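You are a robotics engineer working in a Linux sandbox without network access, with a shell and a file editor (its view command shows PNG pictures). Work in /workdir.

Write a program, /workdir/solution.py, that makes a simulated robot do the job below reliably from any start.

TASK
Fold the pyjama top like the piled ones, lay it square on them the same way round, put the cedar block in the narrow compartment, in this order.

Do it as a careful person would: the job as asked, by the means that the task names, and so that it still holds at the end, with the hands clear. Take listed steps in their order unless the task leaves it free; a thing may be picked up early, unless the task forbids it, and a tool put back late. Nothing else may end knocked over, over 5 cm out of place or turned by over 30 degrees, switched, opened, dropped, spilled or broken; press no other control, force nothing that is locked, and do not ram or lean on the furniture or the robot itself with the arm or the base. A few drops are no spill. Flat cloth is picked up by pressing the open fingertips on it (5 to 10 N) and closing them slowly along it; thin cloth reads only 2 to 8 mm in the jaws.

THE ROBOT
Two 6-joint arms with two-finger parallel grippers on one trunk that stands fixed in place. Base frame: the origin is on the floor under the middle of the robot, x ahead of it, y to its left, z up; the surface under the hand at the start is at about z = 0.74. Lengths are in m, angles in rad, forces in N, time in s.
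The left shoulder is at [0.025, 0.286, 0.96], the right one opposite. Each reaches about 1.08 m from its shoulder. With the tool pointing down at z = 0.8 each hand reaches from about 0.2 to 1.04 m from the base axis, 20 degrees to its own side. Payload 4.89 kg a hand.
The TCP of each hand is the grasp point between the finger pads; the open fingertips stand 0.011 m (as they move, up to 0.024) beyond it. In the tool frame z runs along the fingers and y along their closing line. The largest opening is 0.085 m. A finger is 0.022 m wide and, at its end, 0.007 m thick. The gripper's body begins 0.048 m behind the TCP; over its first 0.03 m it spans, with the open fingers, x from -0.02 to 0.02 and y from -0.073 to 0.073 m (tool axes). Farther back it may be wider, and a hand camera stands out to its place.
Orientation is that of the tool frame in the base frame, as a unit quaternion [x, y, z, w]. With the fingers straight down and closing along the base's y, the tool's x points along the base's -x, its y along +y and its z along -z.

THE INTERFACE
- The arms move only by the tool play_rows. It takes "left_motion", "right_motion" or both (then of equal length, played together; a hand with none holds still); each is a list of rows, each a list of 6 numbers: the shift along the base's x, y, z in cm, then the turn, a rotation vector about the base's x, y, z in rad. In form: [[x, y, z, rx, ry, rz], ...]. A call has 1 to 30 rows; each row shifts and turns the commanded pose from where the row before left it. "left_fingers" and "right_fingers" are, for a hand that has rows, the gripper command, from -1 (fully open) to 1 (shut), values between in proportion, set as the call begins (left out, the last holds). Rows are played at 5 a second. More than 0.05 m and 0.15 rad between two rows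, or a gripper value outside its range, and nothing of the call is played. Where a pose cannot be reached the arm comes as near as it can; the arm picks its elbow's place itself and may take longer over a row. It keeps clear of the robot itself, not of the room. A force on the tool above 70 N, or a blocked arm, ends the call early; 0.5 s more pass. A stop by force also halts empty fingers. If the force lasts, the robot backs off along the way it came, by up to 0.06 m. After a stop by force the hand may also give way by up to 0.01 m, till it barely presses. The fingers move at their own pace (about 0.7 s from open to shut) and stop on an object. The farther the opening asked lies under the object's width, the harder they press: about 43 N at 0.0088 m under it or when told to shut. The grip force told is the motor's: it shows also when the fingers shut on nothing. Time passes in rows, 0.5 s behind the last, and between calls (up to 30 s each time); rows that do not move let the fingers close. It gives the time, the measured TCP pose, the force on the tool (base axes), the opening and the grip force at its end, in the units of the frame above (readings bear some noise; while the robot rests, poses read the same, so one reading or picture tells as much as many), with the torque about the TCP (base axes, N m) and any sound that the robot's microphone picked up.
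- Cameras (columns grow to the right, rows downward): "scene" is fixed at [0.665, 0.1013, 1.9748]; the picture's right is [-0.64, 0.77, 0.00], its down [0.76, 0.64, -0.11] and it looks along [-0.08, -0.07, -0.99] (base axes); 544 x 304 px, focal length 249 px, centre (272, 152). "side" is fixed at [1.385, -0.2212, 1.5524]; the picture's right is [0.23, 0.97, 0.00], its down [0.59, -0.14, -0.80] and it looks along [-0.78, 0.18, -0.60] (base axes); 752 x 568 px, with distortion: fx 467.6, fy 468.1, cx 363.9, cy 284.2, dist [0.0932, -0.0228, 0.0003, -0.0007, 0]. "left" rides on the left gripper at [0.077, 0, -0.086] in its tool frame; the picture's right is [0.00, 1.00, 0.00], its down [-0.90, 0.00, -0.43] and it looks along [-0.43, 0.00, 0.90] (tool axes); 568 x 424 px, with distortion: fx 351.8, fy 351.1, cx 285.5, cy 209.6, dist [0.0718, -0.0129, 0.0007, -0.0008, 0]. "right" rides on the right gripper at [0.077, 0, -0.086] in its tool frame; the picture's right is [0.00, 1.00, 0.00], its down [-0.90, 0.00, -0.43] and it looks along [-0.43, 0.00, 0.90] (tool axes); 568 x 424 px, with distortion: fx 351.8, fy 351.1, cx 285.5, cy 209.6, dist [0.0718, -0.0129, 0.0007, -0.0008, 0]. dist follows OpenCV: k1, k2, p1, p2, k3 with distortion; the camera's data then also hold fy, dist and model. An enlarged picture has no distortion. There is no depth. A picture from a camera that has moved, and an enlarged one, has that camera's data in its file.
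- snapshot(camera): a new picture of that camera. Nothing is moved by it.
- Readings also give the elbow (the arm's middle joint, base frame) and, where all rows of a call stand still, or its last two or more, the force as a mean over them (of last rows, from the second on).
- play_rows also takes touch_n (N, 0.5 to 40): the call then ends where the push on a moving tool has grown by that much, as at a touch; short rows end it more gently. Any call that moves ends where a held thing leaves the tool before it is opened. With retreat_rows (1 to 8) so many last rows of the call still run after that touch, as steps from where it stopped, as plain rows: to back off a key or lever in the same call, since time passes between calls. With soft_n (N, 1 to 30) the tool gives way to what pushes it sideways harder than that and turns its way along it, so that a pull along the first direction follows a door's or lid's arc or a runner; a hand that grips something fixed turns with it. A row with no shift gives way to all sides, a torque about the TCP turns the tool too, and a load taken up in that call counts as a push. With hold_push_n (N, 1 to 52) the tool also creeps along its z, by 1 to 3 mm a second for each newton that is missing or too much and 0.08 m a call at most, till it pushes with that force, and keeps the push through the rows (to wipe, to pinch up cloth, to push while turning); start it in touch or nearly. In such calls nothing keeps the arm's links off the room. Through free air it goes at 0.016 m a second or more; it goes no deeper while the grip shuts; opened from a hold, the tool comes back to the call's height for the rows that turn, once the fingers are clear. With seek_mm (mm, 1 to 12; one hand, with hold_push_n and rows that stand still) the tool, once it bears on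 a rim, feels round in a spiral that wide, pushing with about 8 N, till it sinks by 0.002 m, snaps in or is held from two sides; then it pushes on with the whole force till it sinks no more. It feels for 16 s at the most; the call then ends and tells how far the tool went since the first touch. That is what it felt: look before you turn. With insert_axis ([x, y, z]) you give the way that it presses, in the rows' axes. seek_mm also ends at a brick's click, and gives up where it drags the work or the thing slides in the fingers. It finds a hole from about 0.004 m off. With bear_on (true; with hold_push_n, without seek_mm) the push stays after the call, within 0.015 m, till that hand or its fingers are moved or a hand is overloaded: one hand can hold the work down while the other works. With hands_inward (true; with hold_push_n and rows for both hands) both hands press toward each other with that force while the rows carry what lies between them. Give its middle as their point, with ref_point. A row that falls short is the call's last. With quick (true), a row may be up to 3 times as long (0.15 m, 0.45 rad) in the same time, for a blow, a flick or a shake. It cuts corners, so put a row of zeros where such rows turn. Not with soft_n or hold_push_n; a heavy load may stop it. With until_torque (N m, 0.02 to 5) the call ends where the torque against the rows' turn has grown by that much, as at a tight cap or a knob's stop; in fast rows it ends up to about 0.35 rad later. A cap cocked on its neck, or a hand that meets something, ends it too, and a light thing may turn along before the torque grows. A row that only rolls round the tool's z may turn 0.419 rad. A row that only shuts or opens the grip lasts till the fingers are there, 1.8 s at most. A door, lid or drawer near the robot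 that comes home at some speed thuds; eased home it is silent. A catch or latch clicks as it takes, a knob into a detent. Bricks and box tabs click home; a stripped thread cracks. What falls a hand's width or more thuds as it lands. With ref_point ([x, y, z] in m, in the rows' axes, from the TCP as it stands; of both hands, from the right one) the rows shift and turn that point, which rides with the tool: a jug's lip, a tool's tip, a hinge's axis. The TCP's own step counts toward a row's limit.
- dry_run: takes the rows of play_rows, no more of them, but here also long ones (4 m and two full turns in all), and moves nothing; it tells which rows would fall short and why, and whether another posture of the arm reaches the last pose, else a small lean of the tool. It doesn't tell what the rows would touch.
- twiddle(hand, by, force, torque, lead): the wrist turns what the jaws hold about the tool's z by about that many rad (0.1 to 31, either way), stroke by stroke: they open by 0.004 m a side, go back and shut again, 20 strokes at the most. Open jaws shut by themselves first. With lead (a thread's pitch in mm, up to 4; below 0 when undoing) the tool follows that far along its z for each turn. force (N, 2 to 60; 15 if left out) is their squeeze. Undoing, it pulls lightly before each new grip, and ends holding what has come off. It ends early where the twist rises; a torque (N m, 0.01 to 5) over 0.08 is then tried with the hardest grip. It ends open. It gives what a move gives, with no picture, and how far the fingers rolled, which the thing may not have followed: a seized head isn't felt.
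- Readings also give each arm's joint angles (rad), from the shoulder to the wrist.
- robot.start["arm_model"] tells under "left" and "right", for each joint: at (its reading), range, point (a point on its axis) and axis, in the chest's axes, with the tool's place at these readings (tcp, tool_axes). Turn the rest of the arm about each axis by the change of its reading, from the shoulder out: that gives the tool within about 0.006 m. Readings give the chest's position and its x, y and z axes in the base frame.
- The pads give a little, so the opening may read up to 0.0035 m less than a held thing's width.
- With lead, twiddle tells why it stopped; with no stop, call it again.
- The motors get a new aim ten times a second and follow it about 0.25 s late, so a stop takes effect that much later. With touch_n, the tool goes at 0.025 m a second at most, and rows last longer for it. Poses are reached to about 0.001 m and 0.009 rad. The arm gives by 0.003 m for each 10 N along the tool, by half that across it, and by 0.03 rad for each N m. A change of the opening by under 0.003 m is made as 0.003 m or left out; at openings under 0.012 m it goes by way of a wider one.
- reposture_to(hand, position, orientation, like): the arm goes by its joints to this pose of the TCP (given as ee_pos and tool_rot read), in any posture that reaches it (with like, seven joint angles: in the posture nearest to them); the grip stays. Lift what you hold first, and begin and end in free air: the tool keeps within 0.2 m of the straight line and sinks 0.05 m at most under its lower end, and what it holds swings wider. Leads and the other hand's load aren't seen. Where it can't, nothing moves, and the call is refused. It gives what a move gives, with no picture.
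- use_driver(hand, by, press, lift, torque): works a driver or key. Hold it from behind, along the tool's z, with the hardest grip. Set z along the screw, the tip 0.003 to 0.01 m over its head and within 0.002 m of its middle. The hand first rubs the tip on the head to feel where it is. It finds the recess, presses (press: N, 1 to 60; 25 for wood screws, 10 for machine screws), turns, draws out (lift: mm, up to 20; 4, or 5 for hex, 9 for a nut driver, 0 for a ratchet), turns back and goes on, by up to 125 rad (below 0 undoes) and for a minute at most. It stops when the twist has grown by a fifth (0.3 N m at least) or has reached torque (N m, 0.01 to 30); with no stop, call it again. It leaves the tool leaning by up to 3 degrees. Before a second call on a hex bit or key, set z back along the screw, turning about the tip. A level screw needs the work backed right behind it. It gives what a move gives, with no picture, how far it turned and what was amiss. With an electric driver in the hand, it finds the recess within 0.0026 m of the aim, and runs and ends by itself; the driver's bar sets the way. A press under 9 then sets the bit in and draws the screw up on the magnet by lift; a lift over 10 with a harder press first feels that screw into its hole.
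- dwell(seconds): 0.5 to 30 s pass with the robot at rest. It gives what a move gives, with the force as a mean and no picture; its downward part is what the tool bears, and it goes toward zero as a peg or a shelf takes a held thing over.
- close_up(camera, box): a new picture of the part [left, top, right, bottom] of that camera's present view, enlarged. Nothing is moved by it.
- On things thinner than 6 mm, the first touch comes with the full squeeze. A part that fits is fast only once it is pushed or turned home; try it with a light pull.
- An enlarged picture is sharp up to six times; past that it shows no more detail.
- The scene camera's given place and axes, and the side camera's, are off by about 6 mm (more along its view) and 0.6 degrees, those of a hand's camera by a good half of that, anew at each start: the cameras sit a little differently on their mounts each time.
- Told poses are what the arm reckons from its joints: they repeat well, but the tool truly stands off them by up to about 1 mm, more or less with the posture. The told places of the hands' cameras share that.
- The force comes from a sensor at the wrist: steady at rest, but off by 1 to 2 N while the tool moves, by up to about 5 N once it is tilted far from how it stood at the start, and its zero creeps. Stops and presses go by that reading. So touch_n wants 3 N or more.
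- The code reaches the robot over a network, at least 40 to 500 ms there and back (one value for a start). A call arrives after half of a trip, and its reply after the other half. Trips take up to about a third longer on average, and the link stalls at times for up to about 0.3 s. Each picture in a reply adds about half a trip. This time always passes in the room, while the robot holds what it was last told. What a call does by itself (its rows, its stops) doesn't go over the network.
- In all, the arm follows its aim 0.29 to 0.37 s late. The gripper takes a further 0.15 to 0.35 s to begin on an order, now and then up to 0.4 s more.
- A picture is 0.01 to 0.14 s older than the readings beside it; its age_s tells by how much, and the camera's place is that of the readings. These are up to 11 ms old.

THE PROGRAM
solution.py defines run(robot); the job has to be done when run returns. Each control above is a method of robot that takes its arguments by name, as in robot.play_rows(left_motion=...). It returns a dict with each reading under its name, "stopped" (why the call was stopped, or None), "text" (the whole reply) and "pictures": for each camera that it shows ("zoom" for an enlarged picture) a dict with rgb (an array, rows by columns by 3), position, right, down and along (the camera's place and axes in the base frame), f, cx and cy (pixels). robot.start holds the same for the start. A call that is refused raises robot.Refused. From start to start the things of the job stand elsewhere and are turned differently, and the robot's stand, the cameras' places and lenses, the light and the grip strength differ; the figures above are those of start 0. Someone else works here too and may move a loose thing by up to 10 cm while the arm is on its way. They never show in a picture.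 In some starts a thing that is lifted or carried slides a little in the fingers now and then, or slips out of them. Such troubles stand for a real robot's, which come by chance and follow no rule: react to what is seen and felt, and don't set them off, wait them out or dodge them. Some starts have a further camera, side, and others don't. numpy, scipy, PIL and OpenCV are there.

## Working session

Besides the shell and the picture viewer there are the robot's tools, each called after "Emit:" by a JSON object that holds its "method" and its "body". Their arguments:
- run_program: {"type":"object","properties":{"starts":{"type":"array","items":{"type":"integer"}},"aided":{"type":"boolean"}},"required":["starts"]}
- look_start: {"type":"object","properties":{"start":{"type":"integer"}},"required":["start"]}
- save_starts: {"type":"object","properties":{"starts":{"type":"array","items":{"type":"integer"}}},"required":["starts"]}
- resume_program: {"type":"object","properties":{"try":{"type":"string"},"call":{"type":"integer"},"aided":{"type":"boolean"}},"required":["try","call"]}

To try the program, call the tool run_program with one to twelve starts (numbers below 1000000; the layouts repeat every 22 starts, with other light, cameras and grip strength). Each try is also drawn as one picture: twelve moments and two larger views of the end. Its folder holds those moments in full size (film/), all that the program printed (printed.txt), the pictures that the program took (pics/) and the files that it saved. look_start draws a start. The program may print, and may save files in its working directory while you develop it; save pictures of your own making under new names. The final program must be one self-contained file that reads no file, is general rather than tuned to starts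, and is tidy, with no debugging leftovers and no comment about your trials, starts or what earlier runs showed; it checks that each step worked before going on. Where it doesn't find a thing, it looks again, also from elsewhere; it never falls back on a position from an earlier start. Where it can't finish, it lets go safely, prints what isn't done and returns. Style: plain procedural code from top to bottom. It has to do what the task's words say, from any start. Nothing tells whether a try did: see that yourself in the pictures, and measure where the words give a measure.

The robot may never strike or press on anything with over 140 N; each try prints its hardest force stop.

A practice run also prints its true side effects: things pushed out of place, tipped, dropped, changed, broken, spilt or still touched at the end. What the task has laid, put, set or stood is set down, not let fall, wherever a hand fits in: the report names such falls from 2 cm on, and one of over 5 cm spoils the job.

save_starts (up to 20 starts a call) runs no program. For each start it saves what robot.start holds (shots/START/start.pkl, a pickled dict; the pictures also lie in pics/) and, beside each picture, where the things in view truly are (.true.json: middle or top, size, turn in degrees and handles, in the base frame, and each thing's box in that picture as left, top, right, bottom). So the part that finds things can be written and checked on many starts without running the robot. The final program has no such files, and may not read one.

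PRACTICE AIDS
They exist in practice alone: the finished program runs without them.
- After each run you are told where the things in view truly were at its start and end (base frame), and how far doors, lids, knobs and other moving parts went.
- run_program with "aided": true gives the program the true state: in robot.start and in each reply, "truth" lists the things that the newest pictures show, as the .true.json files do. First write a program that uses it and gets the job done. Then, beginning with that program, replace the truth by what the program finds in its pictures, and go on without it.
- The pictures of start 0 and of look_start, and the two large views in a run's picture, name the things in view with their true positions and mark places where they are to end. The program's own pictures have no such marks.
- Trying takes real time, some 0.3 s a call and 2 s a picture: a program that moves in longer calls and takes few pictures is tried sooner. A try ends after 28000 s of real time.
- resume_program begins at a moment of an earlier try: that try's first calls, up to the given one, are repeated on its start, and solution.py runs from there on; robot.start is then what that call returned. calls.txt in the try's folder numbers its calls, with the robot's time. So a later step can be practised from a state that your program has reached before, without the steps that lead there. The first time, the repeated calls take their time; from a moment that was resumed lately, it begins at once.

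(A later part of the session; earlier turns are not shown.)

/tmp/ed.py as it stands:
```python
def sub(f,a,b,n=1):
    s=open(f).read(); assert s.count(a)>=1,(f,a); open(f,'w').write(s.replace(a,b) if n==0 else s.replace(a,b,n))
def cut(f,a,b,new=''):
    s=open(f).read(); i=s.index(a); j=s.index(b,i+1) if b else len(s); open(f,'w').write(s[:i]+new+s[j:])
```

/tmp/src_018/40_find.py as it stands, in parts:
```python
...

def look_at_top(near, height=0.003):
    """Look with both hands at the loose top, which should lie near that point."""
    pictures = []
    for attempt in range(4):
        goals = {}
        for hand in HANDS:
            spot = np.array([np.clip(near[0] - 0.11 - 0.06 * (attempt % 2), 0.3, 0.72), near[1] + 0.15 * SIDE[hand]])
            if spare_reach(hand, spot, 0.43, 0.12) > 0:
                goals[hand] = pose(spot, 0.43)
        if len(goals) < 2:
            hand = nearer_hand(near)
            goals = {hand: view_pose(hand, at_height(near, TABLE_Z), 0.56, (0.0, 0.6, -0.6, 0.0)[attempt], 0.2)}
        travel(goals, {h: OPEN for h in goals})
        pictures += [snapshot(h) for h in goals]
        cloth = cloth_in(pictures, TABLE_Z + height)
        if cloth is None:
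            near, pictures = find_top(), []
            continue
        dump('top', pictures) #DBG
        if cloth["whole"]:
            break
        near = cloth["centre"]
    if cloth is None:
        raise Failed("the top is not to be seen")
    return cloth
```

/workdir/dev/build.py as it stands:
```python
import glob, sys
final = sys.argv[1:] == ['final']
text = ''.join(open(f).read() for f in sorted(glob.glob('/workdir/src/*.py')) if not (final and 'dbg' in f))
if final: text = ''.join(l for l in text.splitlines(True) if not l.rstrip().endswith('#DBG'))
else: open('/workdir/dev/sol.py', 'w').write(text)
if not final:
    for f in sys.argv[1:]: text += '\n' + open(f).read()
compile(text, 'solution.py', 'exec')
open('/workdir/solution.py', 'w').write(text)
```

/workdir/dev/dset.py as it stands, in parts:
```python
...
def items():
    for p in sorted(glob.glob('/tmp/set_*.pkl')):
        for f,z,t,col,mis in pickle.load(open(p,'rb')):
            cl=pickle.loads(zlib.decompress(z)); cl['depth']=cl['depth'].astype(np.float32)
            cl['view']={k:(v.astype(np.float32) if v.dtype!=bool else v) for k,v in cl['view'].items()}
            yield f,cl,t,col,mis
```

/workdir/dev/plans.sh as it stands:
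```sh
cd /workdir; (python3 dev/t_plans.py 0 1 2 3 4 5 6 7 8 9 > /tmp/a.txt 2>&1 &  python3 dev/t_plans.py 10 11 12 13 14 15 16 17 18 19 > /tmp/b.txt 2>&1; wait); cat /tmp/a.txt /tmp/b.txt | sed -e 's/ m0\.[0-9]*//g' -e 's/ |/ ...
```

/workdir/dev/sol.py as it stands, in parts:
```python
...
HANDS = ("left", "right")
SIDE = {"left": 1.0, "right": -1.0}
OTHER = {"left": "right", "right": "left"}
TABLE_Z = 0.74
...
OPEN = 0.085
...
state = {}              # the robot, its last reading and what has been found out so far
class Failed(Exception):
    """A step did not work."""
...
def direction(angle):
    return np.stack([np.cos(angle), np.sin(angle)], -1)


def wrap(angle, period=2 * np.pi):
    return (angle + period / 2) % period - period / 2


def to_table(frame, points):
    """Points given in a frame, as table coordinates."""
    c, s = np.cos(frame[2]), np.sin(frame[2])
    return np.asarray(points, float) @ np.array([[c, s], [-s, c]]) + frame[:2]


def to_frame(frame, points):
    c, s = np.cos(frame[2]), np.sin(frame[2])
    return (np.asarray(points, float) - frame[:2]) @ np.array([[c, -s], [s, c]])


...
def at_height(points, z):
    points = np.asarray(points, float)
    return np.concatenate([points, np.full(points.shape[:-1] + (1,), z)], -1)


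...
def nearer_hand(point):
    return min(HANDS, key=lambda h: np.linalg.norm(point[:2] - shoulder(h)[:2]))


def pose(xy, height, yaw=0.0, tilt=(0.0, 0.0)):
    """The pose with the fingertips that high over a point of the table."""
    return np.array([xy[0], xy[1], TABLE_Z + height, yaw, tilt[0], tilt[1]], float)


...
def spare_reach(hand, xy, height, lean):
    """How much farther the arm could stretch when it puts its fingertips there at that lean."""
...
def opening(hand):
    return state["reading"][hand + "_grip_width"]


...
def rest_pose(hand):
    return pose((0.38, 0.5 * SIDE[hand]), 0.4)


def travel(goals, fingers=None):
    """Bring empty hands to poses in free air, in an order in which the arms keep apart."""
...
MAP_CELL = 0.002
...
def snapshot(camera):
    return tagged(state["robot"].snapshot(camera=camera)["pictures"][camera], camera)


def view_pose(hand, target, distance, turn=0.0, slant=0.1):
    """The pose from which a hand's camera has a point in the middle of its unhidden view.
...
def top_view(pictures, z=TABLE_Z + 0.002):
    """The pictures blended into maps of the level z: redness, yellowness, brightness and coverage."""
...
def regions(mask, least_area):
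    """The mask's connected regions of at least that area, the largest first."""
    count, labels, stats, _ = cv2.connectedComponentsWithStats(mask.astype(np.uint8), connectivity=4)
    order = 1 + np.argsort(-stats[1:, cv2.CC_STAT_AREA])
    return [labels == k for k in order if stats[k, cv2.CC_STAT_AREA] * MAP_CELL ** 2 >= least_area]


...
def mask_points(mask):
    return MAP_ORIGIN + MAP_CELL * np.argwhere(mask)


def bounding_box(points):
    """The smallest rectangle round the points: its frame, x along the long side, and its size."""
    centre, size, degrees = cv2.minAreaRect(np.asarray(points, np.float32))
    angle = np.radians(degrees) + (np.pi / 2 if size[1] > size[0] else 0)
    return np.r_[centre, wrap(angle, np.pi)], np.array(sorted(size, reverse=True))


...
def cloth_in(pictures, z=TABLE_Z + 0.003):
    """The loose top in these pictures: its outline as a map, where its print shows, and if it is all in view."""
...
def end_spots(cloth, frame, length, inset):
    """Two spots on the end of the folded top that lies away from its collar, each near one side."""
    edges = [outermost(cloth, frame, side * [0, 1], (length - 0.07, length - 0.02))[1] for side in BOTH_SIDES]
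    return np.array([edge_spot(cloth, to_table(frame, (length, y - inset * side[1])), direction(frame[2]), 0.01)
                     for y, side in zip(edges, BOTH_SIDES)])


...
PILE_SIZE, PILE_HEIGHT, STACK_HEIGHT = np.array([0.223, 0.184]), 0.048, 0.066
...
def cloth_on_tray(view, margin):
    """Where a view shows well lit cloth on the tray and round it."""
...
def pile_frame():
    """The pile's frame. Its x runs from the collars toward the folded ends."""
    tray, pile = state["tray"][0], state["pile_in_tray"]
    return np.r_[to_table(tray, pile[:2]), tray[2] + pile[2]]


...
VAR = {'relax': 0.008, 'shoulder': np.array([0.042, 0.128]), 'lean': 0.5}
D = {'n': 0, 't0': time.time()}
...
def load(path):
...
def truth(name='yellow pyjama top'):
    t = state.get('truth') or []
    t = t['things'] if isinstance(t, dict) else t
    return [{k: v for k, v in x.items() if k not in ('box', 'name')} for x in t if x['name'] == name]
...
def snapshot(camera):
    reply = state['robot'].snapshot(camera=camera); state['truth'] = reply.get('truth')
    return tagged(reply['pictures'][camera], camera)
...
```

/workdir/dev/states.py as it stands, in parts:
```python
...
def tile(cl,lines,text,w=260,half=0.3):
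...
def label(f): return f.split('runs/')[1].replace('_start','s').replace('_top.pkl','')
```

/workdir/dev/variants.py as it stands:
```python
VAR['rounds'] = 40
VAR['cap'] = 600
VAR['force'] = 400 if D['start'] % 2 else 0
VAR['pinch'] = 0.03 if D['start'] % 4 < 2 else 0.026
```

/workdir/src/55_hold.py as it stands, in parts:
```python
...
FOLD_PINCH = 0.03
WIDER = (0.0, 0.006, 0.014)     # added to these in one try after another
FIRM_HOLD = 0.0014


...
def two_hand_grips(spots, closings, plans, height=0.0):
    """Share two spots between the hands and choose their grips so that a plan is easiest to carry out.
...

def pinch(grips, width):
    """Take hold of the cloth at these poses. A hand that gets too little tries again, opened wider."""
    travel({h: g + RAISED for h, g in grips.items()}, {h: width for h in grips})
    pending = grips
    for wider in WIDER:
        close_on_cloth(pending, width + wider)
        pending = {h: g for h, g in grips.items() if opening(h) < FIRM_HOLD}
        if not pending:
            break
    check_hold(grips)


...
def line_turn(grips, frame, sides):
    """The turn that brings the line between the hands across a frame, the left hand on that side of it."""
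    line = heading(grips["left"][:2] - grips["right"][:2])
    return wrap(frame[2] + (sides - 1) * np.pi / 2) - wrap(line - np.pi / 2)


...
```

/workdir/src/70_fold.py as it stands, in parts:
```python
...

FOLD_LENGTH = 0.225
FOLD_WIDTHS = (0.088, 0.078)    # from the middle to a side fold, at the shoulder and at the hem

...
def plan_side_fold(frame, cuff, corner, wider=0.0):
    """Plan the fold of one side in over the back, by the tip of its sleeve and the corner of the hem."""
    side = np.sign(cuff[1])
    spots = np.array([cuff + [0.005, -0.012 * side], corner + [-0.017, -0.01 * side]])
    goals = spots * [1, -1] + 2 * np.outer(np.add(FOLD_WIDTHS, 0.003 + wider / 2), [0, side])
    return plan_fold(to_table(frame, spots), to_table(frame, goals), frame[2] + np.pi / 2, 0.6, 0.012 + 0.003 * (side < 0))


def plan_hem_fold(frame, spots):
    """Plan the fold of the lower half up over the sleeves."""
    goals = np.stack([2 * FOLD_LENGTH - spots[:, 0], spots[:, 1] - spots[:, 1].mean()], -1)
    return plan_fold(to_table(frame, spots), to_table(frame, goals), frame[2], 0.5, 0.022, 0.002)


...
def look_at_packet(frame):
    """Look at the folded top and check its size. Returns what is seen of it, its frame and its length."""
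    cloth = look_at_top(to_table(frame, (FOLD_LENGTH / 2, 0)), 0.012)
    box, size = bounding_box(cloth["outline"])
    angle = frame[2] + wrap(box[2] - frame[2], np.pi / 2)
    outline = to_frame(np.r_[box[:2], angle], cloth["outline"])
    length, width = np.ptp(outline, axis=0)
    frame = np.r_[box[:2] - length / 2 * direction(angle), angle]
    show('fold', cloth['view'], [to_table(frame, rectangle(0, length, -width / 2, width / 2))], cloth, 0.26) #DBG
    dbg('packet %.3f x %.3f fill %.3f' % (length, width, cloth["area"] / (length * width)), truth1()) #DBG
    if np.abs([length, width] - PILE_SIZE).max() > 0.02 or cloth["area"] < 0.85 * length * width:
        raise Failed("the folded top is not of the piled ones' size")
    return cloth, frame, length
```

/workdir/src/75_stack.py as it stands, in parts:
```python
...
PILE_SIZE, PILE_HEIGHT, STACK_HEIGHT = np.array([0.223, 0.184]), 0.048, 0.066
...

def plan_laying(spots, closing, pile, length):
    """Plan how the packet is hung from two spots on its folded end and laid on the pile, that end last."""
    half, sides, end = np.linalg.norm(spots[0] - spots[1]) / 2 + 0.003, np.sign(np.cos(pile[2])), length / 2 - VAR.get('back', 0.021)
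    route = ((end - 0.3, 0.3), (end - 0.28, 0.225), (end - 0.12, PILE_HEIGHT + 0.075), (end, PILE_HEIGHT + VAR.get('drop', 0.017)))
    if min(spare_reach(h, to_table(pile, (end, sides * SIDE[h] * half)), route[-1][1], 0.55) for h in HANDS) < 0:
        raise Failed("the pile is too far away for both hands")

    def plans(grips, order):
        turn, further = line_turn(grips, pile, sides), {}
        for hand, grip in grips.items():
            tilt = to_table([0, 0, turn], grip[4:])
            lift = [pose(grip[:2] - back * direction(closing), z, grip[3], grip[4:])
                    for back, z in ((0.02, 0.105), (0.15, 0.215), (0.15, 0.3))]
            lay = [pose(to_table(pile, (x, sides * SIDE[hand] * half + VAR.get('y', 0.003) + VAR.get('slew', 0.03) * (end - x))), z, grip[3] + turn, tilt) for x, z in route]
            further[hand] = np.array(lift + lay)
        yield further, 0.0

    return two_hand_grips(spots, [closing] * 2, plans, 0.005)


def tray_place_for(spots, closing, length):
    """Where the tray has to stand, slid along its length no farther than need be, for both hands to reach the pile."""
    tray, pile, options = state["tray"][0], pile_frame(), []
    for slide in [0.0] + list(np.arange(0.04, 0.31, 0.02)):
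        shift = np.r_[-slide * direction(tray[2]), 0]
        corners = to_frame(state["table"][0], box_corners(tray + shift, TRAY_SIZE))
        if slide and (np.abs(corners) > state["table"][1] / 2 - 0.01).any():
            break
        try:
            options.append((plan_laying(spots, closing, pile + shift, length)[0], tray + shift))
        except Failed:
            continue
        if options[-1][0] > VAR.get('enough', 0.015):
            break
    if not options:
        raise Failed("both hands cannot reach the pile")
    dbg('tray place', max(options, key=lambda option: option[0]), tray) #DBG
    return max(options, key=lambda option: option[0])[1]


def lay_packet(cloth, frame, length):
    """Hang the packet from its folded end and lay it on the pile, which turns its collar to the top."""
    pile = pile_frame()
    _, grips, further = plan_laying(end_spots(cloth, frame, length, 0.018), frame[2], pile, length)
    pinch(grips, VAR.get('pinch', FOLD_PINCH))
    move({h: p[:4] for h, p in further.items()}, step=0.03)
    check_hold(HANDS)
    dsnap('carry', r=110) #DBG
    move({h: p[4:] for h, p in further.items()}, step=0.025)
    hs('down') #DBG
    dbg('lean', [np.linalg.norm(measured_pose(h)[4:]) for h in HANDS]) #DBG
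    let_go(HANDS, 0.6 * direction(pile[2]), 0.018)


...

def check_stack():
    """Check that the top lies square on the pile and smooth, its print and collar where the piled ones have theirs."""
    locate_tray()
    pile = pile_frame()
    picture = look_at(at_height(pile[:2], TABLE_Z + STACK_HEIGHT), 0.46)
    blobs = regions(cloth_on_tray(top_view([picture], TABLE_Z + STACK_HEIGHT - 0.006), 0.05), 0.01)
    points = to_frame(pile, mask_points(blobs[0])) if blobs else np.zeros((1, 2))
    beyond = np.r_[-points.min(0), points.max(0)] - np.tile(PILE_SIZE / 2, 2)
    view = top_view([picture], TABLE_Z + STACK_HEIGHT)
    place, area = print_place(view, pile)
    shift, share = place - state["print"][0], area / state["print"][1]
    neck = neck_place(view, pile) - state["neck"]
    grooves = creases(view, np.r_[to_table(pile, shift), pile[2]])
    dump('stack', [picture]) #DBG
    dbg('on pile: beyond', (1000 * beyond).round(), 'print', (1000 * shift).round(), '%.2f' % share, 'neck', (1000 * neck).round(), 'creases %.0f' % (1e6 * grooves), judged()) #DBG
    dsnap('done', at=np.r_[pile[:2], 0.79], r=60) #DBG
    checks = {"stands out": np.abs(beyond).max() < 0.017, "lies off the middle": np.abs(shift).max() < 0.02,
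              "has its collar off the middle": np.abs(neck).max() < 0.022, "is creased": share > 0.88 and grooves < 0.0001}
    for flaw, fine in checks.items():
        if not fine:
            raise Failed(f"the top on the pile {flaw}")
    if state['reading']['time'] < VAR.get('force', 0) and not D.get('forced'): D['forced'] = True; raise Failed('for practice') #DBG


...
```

```bash
cd /workdir; cat > /tmp/t8.py <<'EOF'
import sys,glob; sys.path.insert(0,'/workdir/dev')
from states import *
import sol
sol.dbg=lambda *a: None
def bulges(points):
    out=[]
    for along, out_ in ((points[:,0],-points[:,1]),(points[:,0],points[:,1]),(points[:,1],points[:,0]),(points[:,1],-points[:,0])):
        bands=np.round(along/0.01); ext=[out_[bands==b].max() for b in np.unique(bands) if abs(b)<=8]
        out.append(out_.max()-np.median(ext))
    return np.array(out)
for f in sorted(glob.glob('/workdir/runs/%s/d*_stack.pkl'%sys.argv[1])):
    pics=load(f); pile=pile_frame()
    blobs = regions(cloth_on_tray(top_view(pics[:1], TABLE_Z + STACK_HEIGHT - 0.006), 0.05), 0.01)
    points = to_frame(pile, mask_points(blobs[0]))
    beyond = np.r_[-points.min(0), points.max(0)] - np.tile(PILE_SIZE / 2, 2)
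    print(label(f),(1000*beyond).round(),(1000*bulges(points)).round(), 'fill %.3f'%(len(points)*MAP_CELL**2/np.ptp(points,axis=0).prod()))
EOF
python3 /tmp/t8.py '023*'; python3 /tmp/t8.py '018*' | head -20; for s in 22 23 25 26 28 30 31 33 34 39 41; do echo -n "$s: "; grep -A8 "laying the top on" runs/023_start$s/log.txt | grep -E "pressed|pinched|lifted" | sed 's/F\[[^]]*\]//g' | cut -c13-80 | tr '\n' ' '; echo; done
```

```text
023s22/d32_stack.pkl [ 7. 10. -6. 13.] [11. 11.  3. 11.] fill 0.755
023s23/d27_stack.pkl [15. 11. -3.  1.] [ 7.  5.  1. 12.] fill 0.781
023s25/d28_stack.pkl [11.  4. -6.  5.] [7. 6. 1. 9.] fill 0.777
023s26/d25_stack.pkl [15. 19. -4. 23.] [18. 12.  2. 15.] fill 0.721
023s28/d49_stack.pkl [ 3. -1.  2. 11.] [5. 9. 3. 9.] fill 0.774
023s30/d31_stack.pkl [ 4.  6. -0. 19.] [6. 6. 4. 8.] fill 0.780
023s31/d29_stack.pkl [ 9. 29. -4. 25.] [21. 13.  3. 10.] fill 0.732
023s33/d24_stack.pkl [ 4. -4. -2. 25.] [ 2.  8.  1. 11.] fill 0.784
023s34/d24_stack.pkl [12.  7. -4. 15.] [ 5.  7.  1. 12.] fill 0.767
023s39/d27_stack.pkl [10. -2. -4. 30.] [ 6. 16.  0.  8.] fill 0.763
023s41/d32_stack.pkl [ 3. 18. 11.  6.] [10. 13.  2. 18.] fill 0.726
018s14/d23_stack.pkl [-8. 13. 13. -4.] [9. 6. 4. 6.] fill 0.751
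018s14/d27_stack.pkl [-4. 35.  5. -3.] [13.  6.  6. 11.] fill 0.720
018s15/d31_stack.pkl [-10.   9.  17.   1.] [ 4.  8.  1. 13.] fill 0.758
018s16/d21_stack.pkl [-6. 11.  5. -2.] [7. 3. 1. 6.] fill 0.792
018s16/d25_stack.pkl [-6. 10.  7. 10.] [9. 5. 2. 8.] fill 0.764
018s18/d25_stack.pkl [-0.  4.  4.  8.] [ 2.  4.  4. 12.] fill 0.801
018s18/d29_stack.pkl [-6. 26.  1. 15.] [5. 7. 3. 3.] fill 0.800
018s2/d22_stack.pkl [ 9. 10. 11. -1.] [ 7.  6.  2. 19.] fill 0.730
018s2/d26_stack.pkl [-0. 20. -4. 15.] [ 8. 12.  3.  6.] fill 0.728
018s5/d22_stack.pkl [-6. 12. 11.  1.] [ 3.  5.  5. 10.] fill 0.780
018s5/d26_stack.pkl [-9. 24. 10. 25.] [11.  8.  2. 14.] fill 0.724
018s7/d28_stack.pkl [-1. 11. 12.  3.] [ 5.  7.  2. 11.] fill 0.781
018s7/d32_stack.pkl [-3. 34.  8.  6.] [ 9.  5.  2. 15.] fill 0.721
22:  pressed l z6.6 w26.8  r z6.4 w26.4   pinched l z6.3 w4.4  r z6.9 w6.1   lifted l z17.9 w4.0  r z19.1 w6.1  
23:  pressed l z6.3 w26.4  r z6.2 w26.0   pinched l z5.0 w6.0  r z6.4 w4.4   lifted l z17.3 w3.2  r z18.6 w4.4  
25:  pressed l z4.9 w30.4  r z5.9 w30.4   pinched l z5.8 w5.2  r z6.5 w5.7   lifted l z17.6 w4.7  r z18.2 w5.7  
26:  pressed l z6.6 w25.9  r z5.6 w26.3   pinched l z6.6 w2.2  r z5.9 w5.0   lifted l z18.6 w2.2  r z18.3 w4.7  
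28:  pressed l z6.0 w29.6  r z6.1 w30.4   pinched l z6.6 w6.5  r z6.9 w5.7   lifted l z18.0 w5.2  r z18.1 w5.7  
30:  pressed l z6.4 w25.9  r z6.2 w26.3   pinched l z5.7 w0.0  r z6.3 w2.5   lifted l z18.3 w0.0  r z17.7 w2.2   pressed l z7.0 w32.0   pinched l z6.1 w0.0   lifted l z19.0 w0.0   pressed l z5.9 w40.0  
31:  pressed l z5.1 w26.8  r z6.9 w26.4   pinched l z5.7 w3.6  r z6.7 w6.0   lifted l z17.4 w3.2  r z19.6 w2.8  
33:  pressed l z7.1 w29.7  r z4.9 w30.0   pinched l z7.1 w4.9  r z5.4 w5.7   lifted l z19.9 w4.9  r z17.9 w5.1  
34:  pressed l z5.6 w25.6  r z5.8 w25.6   pinched l z7.0 w5.3  r z6.3 w5.3   lifted l z18.7 w4.8  r z18.2 w4.8  
39:  pressed l z6.3 w26.0  r z4.9 w26.7   pinched l z5.3 w2.5  r z5.7 w4.5   lifted l z18.1 w2.5  r z17.3 w4.0  
41:  pressed l z6.3 w30.4  r z5.1 w30.4   pinched l z6.8 w1.2  r z6.4 w3.6   lifted l z18.5 w0.8  r z18.3 w3.6   pressed l z6.1 w36.0   pinched l z6.6 w5.2   lifted l z18.2 w5.2  
```

```bash
cd /workdir; cat > /tmp/t9.py <<'EOF'
import sys,glob,re; sys.path.insert(0,'/workdir/dev')
from states import *
import sol
sol.dbg=lambda *a: None
for d in sorted(glob.glob('/workdir/runs/023*')):
  for c in sorted(glob.glob(d+'/v*_carry.jpg')):
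    n=int(c.split('/')[-1][1:3]); f=d+'/d%02d_top.pkl'%(n-1)
    pics=load(f); cloth=cloth_in(pics,TABLE_Z+0.012); frame=state['bed']
    box,size=bounding_box(cloth["outline"]); angle=frame[2]+wrap(box[2]-frame[2],np.pi/2)
    o=to_frame(np.r_[box[:2],angle],cloth["outline"]); L,W=np.ptp(o,axis=0); frame=np.r_[box[:2]-L/2*direction(angle),angle]
    spots=to_frame(frame,end_spots(cloth,frame,L,0.018)); t=truth()[0]; c=to_frame(frame,np.array(t['corners'])[:,:2]); z=np.array(t['corners'])[:,2]-0.74
    k=np.argsort(-c[:,0])[:2]; k=k[np.argsort(-c[k,1])]
    print(label(f),'A' if np.cos(angle)<0 else 'B','L %.0f'%(1000*L),'spots',(1000*spots).round().tolist(),'corners',(1000*np.c_[c[k],z[k]]).round().tolist(),'inset',(1000*(c[k,0]-spots[:,0])).round(),'neck',(1000*to_frame(frame,t['neck'][:2])).round())
EOF
python3 /tmp/t9.py
```

```text
023s22/d29 A L 212 spots [[200.0, 68.0], [201.0, -66.0]] corners [[210.0, 84.0, 17.0], [209.0, -81.0, 18.0]] inset [10.  8.] neck [16. -3.]
023s23/d24 A L 214 spots [[203.0, 67.0], [202.0, -69.0]] corners [[212.0, 82.0, 8.0], [207.0, -84.0, 26.0]] inset [9. 5.] neck [11.  1.]
023s25/d25 A L 212 spots [[202.0, 66.0], [201.0, -64.0]] corners [[210.0, 83.0, 12.0], [209.0, -80.0, 17.0]] inset [8. 7.] neck [ 5. -1.]
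023s26/d22 B L 217 spots [[207.0, 65.0], [205.0, -68.0]] corners [[212.0, 82.0, 22.0], [206.0, -82.0, 23.0]] inset [5. 1.] neck [15.  1.]
023s28/d46 A L 222 spots [[212.0, 66.0], [212.0, -68.0]] corners [[223.0, 80.0, 29.0], [221.0, -84.0, 15.0]] inset [11.  9.] neck [29.  1.]
023s30/d28 B L 222 spots [[210.0, 64.0], [212.0, -68.0]] corners [[218.0, 77.0, 13.0], [214.0, -84.0, 24.0]] inset [7. 1.] neck [23. -0.]
023s31/d26 A L 217 spots [[200.0, 70.0], [204.0, -72.0]] corners [[209.0, 83.0, 21.0], [210.0, -85.0, 20.0]] inset [9. 5.] neck [22.  0.]
023s33/d21 B L 220 spots [[209.0, 68.0], [205.0, -71.0]] corners [[214.0, 85.0, 15.0], [211.0, -85.0, 8.0]] inset [5. 6.] neck [24. -3.]
023s34/d21 A L 219 spots [[207.0, 70.0], [209.0, -67.0]] corners [[210.0, 87.0, 13.0], [216.0, -81.0, 25.0]] inset [4. 7.] neck [19. -5.]
023s39/d24 A L 216 spots [[200.0, 67.0], [206.0, -65.0]] corners [[210.0, 80.0, 22.0], [214.0, -72.0, 19.0]] inset [10.  8.] neck [ 9. -5.]
023s41/d29 B L 238 spots [[223.0, 67.0], [228.0, -67.0]] corners [[225.0, 87.0, 13.0], [230.0, -82.0, 18.0]] inset [2. 2.] neck [50.  1.]
```

```bash
cd /workdir; cp -r src /tmp/src_023; cat > /tmp/e.py <<'EOF'
import sys; sys.path.insert(0,'/tmp')
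from ed import *
f='/workdir/src/75_stack.py'
cut(f,"def plan_laying","def tray_place_for",'''def plan_laying(spots, closing, pile, length):
    """Plan how the packet is hung from two spots on its folded end and laid on the pile, that end last."""
    half, sides, end = np.linalg.norm(spots[0] - spots[1]) / 2 + 0.003, np.sign(np.cos(pile[2])), length / 2 - 0.016
    route = ((end - 0.3, 0.01, 0.3), (end - 0.28, 0.009, 0.225), (end - 0.12, 0.005, PILE_HEIGHT + 0.075),
             (end, 0.001, PILE_HEIGHT + 0.017))
    spare = min(spare_reach(h, to_table(pile, (end, sides * SIDE[h] * half)), route[-1][2], 0.55) for h in HANDS)
    if spare < -0.01:
        raise Failed("the pile is too far away for both hands")

    def plans(grips, order):
        turn, further = line_turn(grips, pile, sides), {}
        for hand, grip in grips.items():
            tilt = to_table([0, 0, turn], grip[4:])
            lift = [pose(grip[:2] - back * direction(closing), z, grip[3], grip[4:])
                    for back, z in ((0.02, 0.105), (0.15, 0.215), (0.15, 0.3))]
            lay = [pose(to_table(pile, (x, y + sides * SIDE[hand] * half)), z, grip[3] + turn, tilt) for x, y, z in route]
            further[hand] = np.array(lift + lay)
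        yield further, 3 * max(0.0, 0.015 - spare)

    return two_hand_grips(spots, [closing] * 2, plans, 0.005)


''')
sub(f,"VAR.get('enough', 0.015)","0.015")
sub(f,"pinch(grips, VAR.get('pinch', FOLD_PINCH))","pinch(grips, VAR.get('pinch', FOLD_PINCH), ALL_LAYERS)")
sub(f,'''def check_stack():''','''def bulges(points):
    """How far the points stand out, to either side, beyond the line that most of that side keeps."""
    bands = [points[np.abs(points[:, 0] - x) < 0.005, 1] for x in np.arange(-0.08, 0.081, 0.01)]
    return np.array([(side * points[:, 1]).max() - np.median([(side * band).max(initial=0) for band in bands]) for side in (-1, 1)])


def check_stack():''')
cut(f,'''    checks = {"stands out"''','''    for flaw, fine''','''    checks = {"stands out": np.abs(beyond).max() < 0.018 and np.abs(beyond[:2] + beyond[2:]).max() < 0.026,
              "is not square": bulges(points).max() < 0.012,
              "lies off the middle": np.abs(shift).max() < 0.022 and np.abs(neck).max() < 0.021,
              "is creased": share > 0.88 and grooves < 0.0001}
''')
sub(f,"""'neck', (1000 * neck).round(),""","""'neck', (1000 * neck).round(), 'bulge', (1000 * bulges(points)).round(),""")
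f='/workdir/src/55_hold.py'
sub(f,"FIRM_HOLD = 0.0014\n","FIRM_HOLD, ALL_LAYERS = 0.0014, 0.0033      # least openings on an edge and on the folded top\n")
sub(f,"def pinch(grips, width):","def pinch(grips, width, least=FIRM_HOLD):")
sub(f,"if opening(h) < FIRM_HOLD}","if opening(h) < least}")
f='/workdir/src/70_fold.py'
sub(f,"FOLD_WIDTHS = (0.088, 0.078)    # from the middle to a side fold, at the shoulder and at the hem","FOLD_WIDTH = 0.089      # from the middle to a side fold\nHEM_LANDING = 0.04      # from the collar to where the fingers lay the hem down")
sub(f,"2 * np.outer(np.add(FOLD_WIDTHS, 0.003 + wider / 2), [0, side])","[0, side * (2 * FOLD_WIDTH + wider)]")
sub(f,"np.stack([2 * FOLD_LENGTH - spots[:, 0], spots[:, 1] - spots[:, 1].mean()], -1)","spots * [-1, 1] + [HEM_LANDING, 0] + spots.mean(0) * [1, -1]")
sub(f,"FOLD_LENGTH = 0.225\n","")
sub(f,'''    cloth = look_at_top(to_table(frame, (FOLD_LENGTH / 2, 0)), 0.012)
''','''    cloth = look_at_top(to_table(frame, (0.15, 0)), 0.014, plumb=True)
''')
f='/workdir/src/40_find.py'
sub(f,'''def look_at_top(near, height=0.003):
    """Look with both hands at the loose top, which should lie near that point."""''','''def look_at_top(near, height=0.003, plumb=False):
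    """Look at the loose top, which should lie near that point: with both hands, or with one from straight above."""''')
cut(f,"        if len(goals) < 2:","        cloth = cloth_in(pictures",'''        hands = HANDS
        if plumb or len(goals) < 2:
            hand = nearer_hand(near)
            view = view_pose(hand, at_height(near, TABLE_Z), 0.56, (0.0, 0.6, -0.6, 0.0)[attempt], 0.03 if plumb else 0.2)
            hands, goals = [hand], {hand: view, OTHER[hand]: rest_pose(OTHER[hand])}
        travel(goals, {h: OPEN for h in hands})
        pictures += [snapshot(h) for h in hands]
''')
EOF
python3 /tmp/e.py; grep -n FOLD_LENGTH src/* dev/t_plans.py dev/mock.py; cat dev/mock.py | head -50; sed -n 1,60p dev/t_plans.py
```

```text
import sys; sys.path.insert(0,'/workdir/dev')
import sol
from sol import *
from layouts import layout
class Mock:
    class Refused(Exception): pass
    def __init__(s):
        s.r={'time':0.0,'stopped':None}
        for h in HANDS:
            s.r[h+'_ee_pos']=np.array([0.55,0.3*SIDE[h],1.08]); s.r[h+'_tool_rot']=np.array([0,1.,0,0]); s.r[h+'_grip_width']=0.085; s.r[h+'_contact_force']=np.array([0,0,7.])
        s.start=dict(s.r); s.log=[]
    def play_rows(s,**k):
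        for h in HANDS:
            if h+'_motion' in k:
                rows=np.array(k[h+'_motion']); assert len(rows)<=30
                assert np.linalg.norm(rows[:,:3],axis=1).max()<5 and np.linalg.norm(rows[:,3:],axis=1).max()<0.15,(rows)
                R=Rotation.from_quat(s.r[h+'_tool_rot']); p=s.r[h+'_ee_pos']
                for r in rows: p=p+r[:3]/100; R=Rotation.from_rotvec(r[3:])*R
                s.r[h+'_ee_pos']=p; s.r[h+'_tool_rot']=R.as_quat(); n=len(rows)
                if h+'_fingers' in k: s.r[h+'_grip_width']=max(0.003,(1-k[h+'_fingers'])/2*0.085)
        s.r['time']+=0.2*n+0.7
        return dict(s.r)
def fake_cloth(poly):
    mask=map_polygon(poly); depth=cv2.GaussianBlur(signed_distance(mask),(0,0),0.8); points=mask_points(mask)
    contour=max(cv2.findContours(mask.astype(np.uint8),cv2.RETR_EXTERNAL,cv2.CHAIN_APPROX_NONE)[0],key=len)
    return {'mask':mask,'depth':depth,'points':points,'centre':points.mean(0),'outline':MAP_ORIGIN+MAP_CELL*contour[:,0,::-1],'area':mask.sum()*MAP_CELL**2,'print':np.zeros(MAP_SHAPE,bool),'whole':True,
      'view':{'bright':np.ones(MAP_SHAPE,np.float32)}}
def setup(s):
    T=layout(s); m=Mock(); state.clear(); state.update(robot=m,reading=m.start,mounts={},table_tint={},shut={h:False for h in HANDS})
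    return T,m
def scene(s):
    T,m=setup(s)
    c='/workdir/shots/%d/table.pkl'%s
    if not os.path.exists(c):
        st=pickle.load(open('/workdir/shots/%d/start.pkl'%s,'rb')); state['reading']=st
        p=tagged(st['pictures']['scene'],'scene'); p['clear'][:]=1; learn_table_tint(p); v=top_view([p])
        pickle.dump(find_things(v)['table'],open(c,'wb')); state['reading']=m.start
    tb=pickle.load(open(c,'rb')); 
    far=box_corners(*tb)[:,0].max(); tb=(np.array([far-0.385,tb[0][1],np.pi/2]),np.array([1.21,0.77]))
    import glob
    fs=sorted(glob.glob('/workdir/runs/01[5-9]_start%d/d02_calib.pkl'%s))
    if fs: tb=pickle.load(open(fs[-1],'rb'))[1]['table']
    else: print('no table',s)
    state['table']=tb
    C=T['narrow compartment']; a=wrap(np.radians(C['yaw']-90)); tray=np.r_[C['top'][:2]+0.124*direction(a),a]; state['tray']=(tray,TRAY_SIZE)
    state['pile']=np.r_[to_table(tray,(0.044,0)),a]
    if 'folded pyjama top up' in T: P=T['folded pyjama top up']; state['pile']=np.r_[P['centre'][:2],wrap(np.radians(P['yaw']-90))]
    state['pile_in_tray']=np.r_[to_frame(tray,state['pile'][:2]),wrap(state['pile'][2]-a)]
    B=T['cedar block']; state['block']=(np.r_[B['centre'][:2],np.radians(B['yaw'])],BLOCK_SIZE)
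    state['top']=(np.r_[T['yellow pyjama top']['centre'][:2],0],np.array([.2,.2]))
import sys; sys.path.insert(0,'/workdir/dev')
from mock import *
import traceback
VAR['snaps']=False
quiet=lambda *a: None
logs=[]
sol.dbg=lambda *a: logs.append(a); sol.say=quiet
def tryit(name,f):
    logs.clear(); t=time.time()
    try: f(); g=[l for l in logs if l[0]=='grips']; sh=[l for l in logs if l[0]=='short by']
    except Failed as e: return '%s FAIL(%s)'%(name,str(e)[:22])
    return '%s %s%s'%(name,('%.2f m%.3f'%(max(g[0][1]),g[0][2])) if g else '',' short %.2f'%sh[0][1] if sh else '')
for s in map(int,sys.argv[1:]):
    T,m=scene(s); t0=time.time(); choose_beds(); t0=time.time()-t0; bed=state['bed']; cb=state['cross_bed']
    out=['%.1fs '%t0+'s%d near %.2f pile %s bed %s room %.3f cross %s'%(s,state['table'][0][0]-0.385,state['pile'].round(2),bed.round(2),min(map_values(state['room'],to_table(bed,along_line(OUTLINE,0.02,True)-[x,0])).min() for x in (0,SMOOTHING)),cb.round(2))]
    flat=fake_cloth(to_table(bed,OUTLINE)); crossc=fake_cloth(to_table(cb,OUTLINE))
    res=[]
    res.append(tryit('resh',lambda: spread_by_shoulders(flat,bed,to_table(bed,SHOULDER*BOTH_SIDES))))
    res.append(tryit('cross',lambda: spread_by_shoulders(crossc,cb,to_table(cb,SHOULDER*BOTH_SIDES))))
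    sf=sol.shows_front; sol.shows_front=lambda c,f: True
    res.append(tryit('crossF',lambda: spread_by_shoulders(crossc,cb,to_table(cb,SHOULDER*BOTH_SIDES))))
    res.append(tryit('bedF',lambda: spread_by_shoulders(flat,bed,to_table(bed,SHOULDER*BOTH_SIDES))))
    sol.shows_front=sf
    pre=np.r_[to_table(bed,(-SMOOTHING,0)),bed[2]]; res.append(tryit('smooth',lambda: smooth_by_hem(fake_cloth(to_table(pre,OUTLINE)),pre)))
    res.append(tryit('hem',lambda: spread_by_hem(fake_cloth(to_table(pre,OUTLINE)),to_table(pre,HEM_CORNER*BOTH_SIDES))))
    res.append(tryit('s0',lambda: fold_over(plan_side_fold(bed,CUFF,HEM_CORNER),0)))
    res.append(tryit('s1',lambda: fold_over(plan_side_fold(bed,CUFF*[1,-1],HEM_CORNER*[1,-1]),0)))
    res.append(tryit('fh',lambda: fold_over(plan_hem_fold(bed,to_frame(bed,end_spots(fake_cloth(to_table(bed,rectangle(0,LENGTH,-.087,.087))),bed,LENGTH,0.015))),0)))
    spots=to_table(bed,[0.215,0.072]*BOTH_SIDES)
    def lay():
        pl=tray_place_for(spots,bed[2],0.225); out[0]+=' draw %.2f'%np.linalg.norm(pl[:2]-state['tray'][0][:2]); state['tray']=pl,TRAY_SIZE; logs.clear(); lay_packet(fake_cloth(to_table(bed,rectangle(0,0.225,-.09,.09))),bed,0.225)
    res.append(tryit('lay',lay))
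    print(out[0]); print('    ',' | '.join(res),flush=True)
```

```bash
cd /workdir; cat > dev/variants.py <<'EOF'
VAR['rounds'] = 40
VAR['cap'] = 520
VAR['pinch'] = 0.03 if D['start'] % 2 else 0.033
EOF
python3 dev/build.py; time bash dev/plans.sh | sed 's/room.*draw/draw/; s/resh.*s0/s0/' | cut -c1-200
```

```text
0.2s s0 near .21 pile [0.78 .33 .09] bed [ .76 -0.1 3.14] draw .06 s0 .04 s1 .04 fh .03 lay .02
0.5s s1 near .27 pile [ .87 .28 -0.05] bed [ .76 -0.12 3.14] draw .12 s0 .04 s1 .04 fh .03 lay .03
0.2s s2 near .26 pile [0.82 .34 .14] bed [ .76 -0.1 3.14] draw .12 s0 .04 s1 .04 fh .03 lay .03
0.2s s3 near .21 pile [ .77 .29 -0.07] bed [ .76 -0.12 3.14] draw .00 s0 .04 s1 .04 fh .03 lay .03
4.3s s4 near .31 pile [ 0.5 -0.38 3.07] bed [0.39 0. .15] draw .00 s0 .02 s1 .01 fh .03 lay .03
0.1s s5 near .21 pile [0.81 .44 .07] bed [0.76 0. 3.14] draw .20 s0 .04 s1 .04 fh .03 lay .02
0.1s s6 near .31 pile [ .91 .37 -0.07] bed [ 0.8 -0.05 3.14] draw .26 s0 .04 s1 .04 fh .03 lay .03
0.2s s7 near .21 pile [0.77 .28 .03] bed [ .76 -0.12 3.14] draw .04 s0 .04 s1 .04 fh .03 lay .03
3.4s s8 near .21 pile [ 0.4 -0.29 -3.12] bed [ .36 .13 -0.3 ] draw .04 s0 .02 s1 .04 fh .03 lay .03
2.0s s9 near .21 pile [ .78 .23 -0.05] bed [ .76 -0.17 3.29] draw .00 s0 .03 s1 .04 fh .03 lay .03
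1.5s s10 near .31 pile [0.9 .29 .05] bed [ 0.8 -0.12 3.29] draw .16 s0 .04 s1 .04 fh .03 lay .03
0.9s s11 near .21 pile [ .39 -0.48 3.07] bed [ .34 -0.02 .15] draw .12 s0 .04 s1 .03 fh .03 lay .02
0.2s s12 near .21 pile [0.76 .34 0. ] bed [ .74 -0.07 3.14] draw .06 s0 .04 s1 .04 fh .03 lay .03
0.2s s13 near .26 pile [ .86 .34 -0.05] bed [ .76 -0.07 3.14] draw .16 s0 .04 s1 .04 fh .03 lay .03
0.2s s14 near .31 pile [0.9 .38 .02] bed [ 0.8 -0.05 3.14] draw .22 s0 .04 s1 .04 fh .03 lay .02
1.0s s15 near .37 pile [0.94 .34 .07] bed [ 0.8 -0.05 3.14] draw .24 s0 .04 s1 .04 fh .03 lay .03
2.2s s16 near .26 pile [ .48 -0.34 -3.05] bed [ .38 .08 -0.15] draw .00 s0 .02 s1 .04 fh .03 lay .03
0.2s s17 near .26 pile [0.86 .33 0. ] bed [ .76 -0.1 3.14] draw .14 s0 .04 s1 .04 fh .03 lay .02
0.9s s18 near .25 pile [ 0.4 -0.48 -3.14] bed [ .34 -0.02 .15] draw .12 s0 .04 s1 .03 fh .03 lay .02
15.2s s19 near .46 pile [ .64 -0.33 -3.04] bed [0.5 .03 0. ] draw .00 s0 -0.06 s1 -0.05 fh -0.01 lay .03
real	0m42.821s
user	1m10.886s
sys	0m0.339s
```

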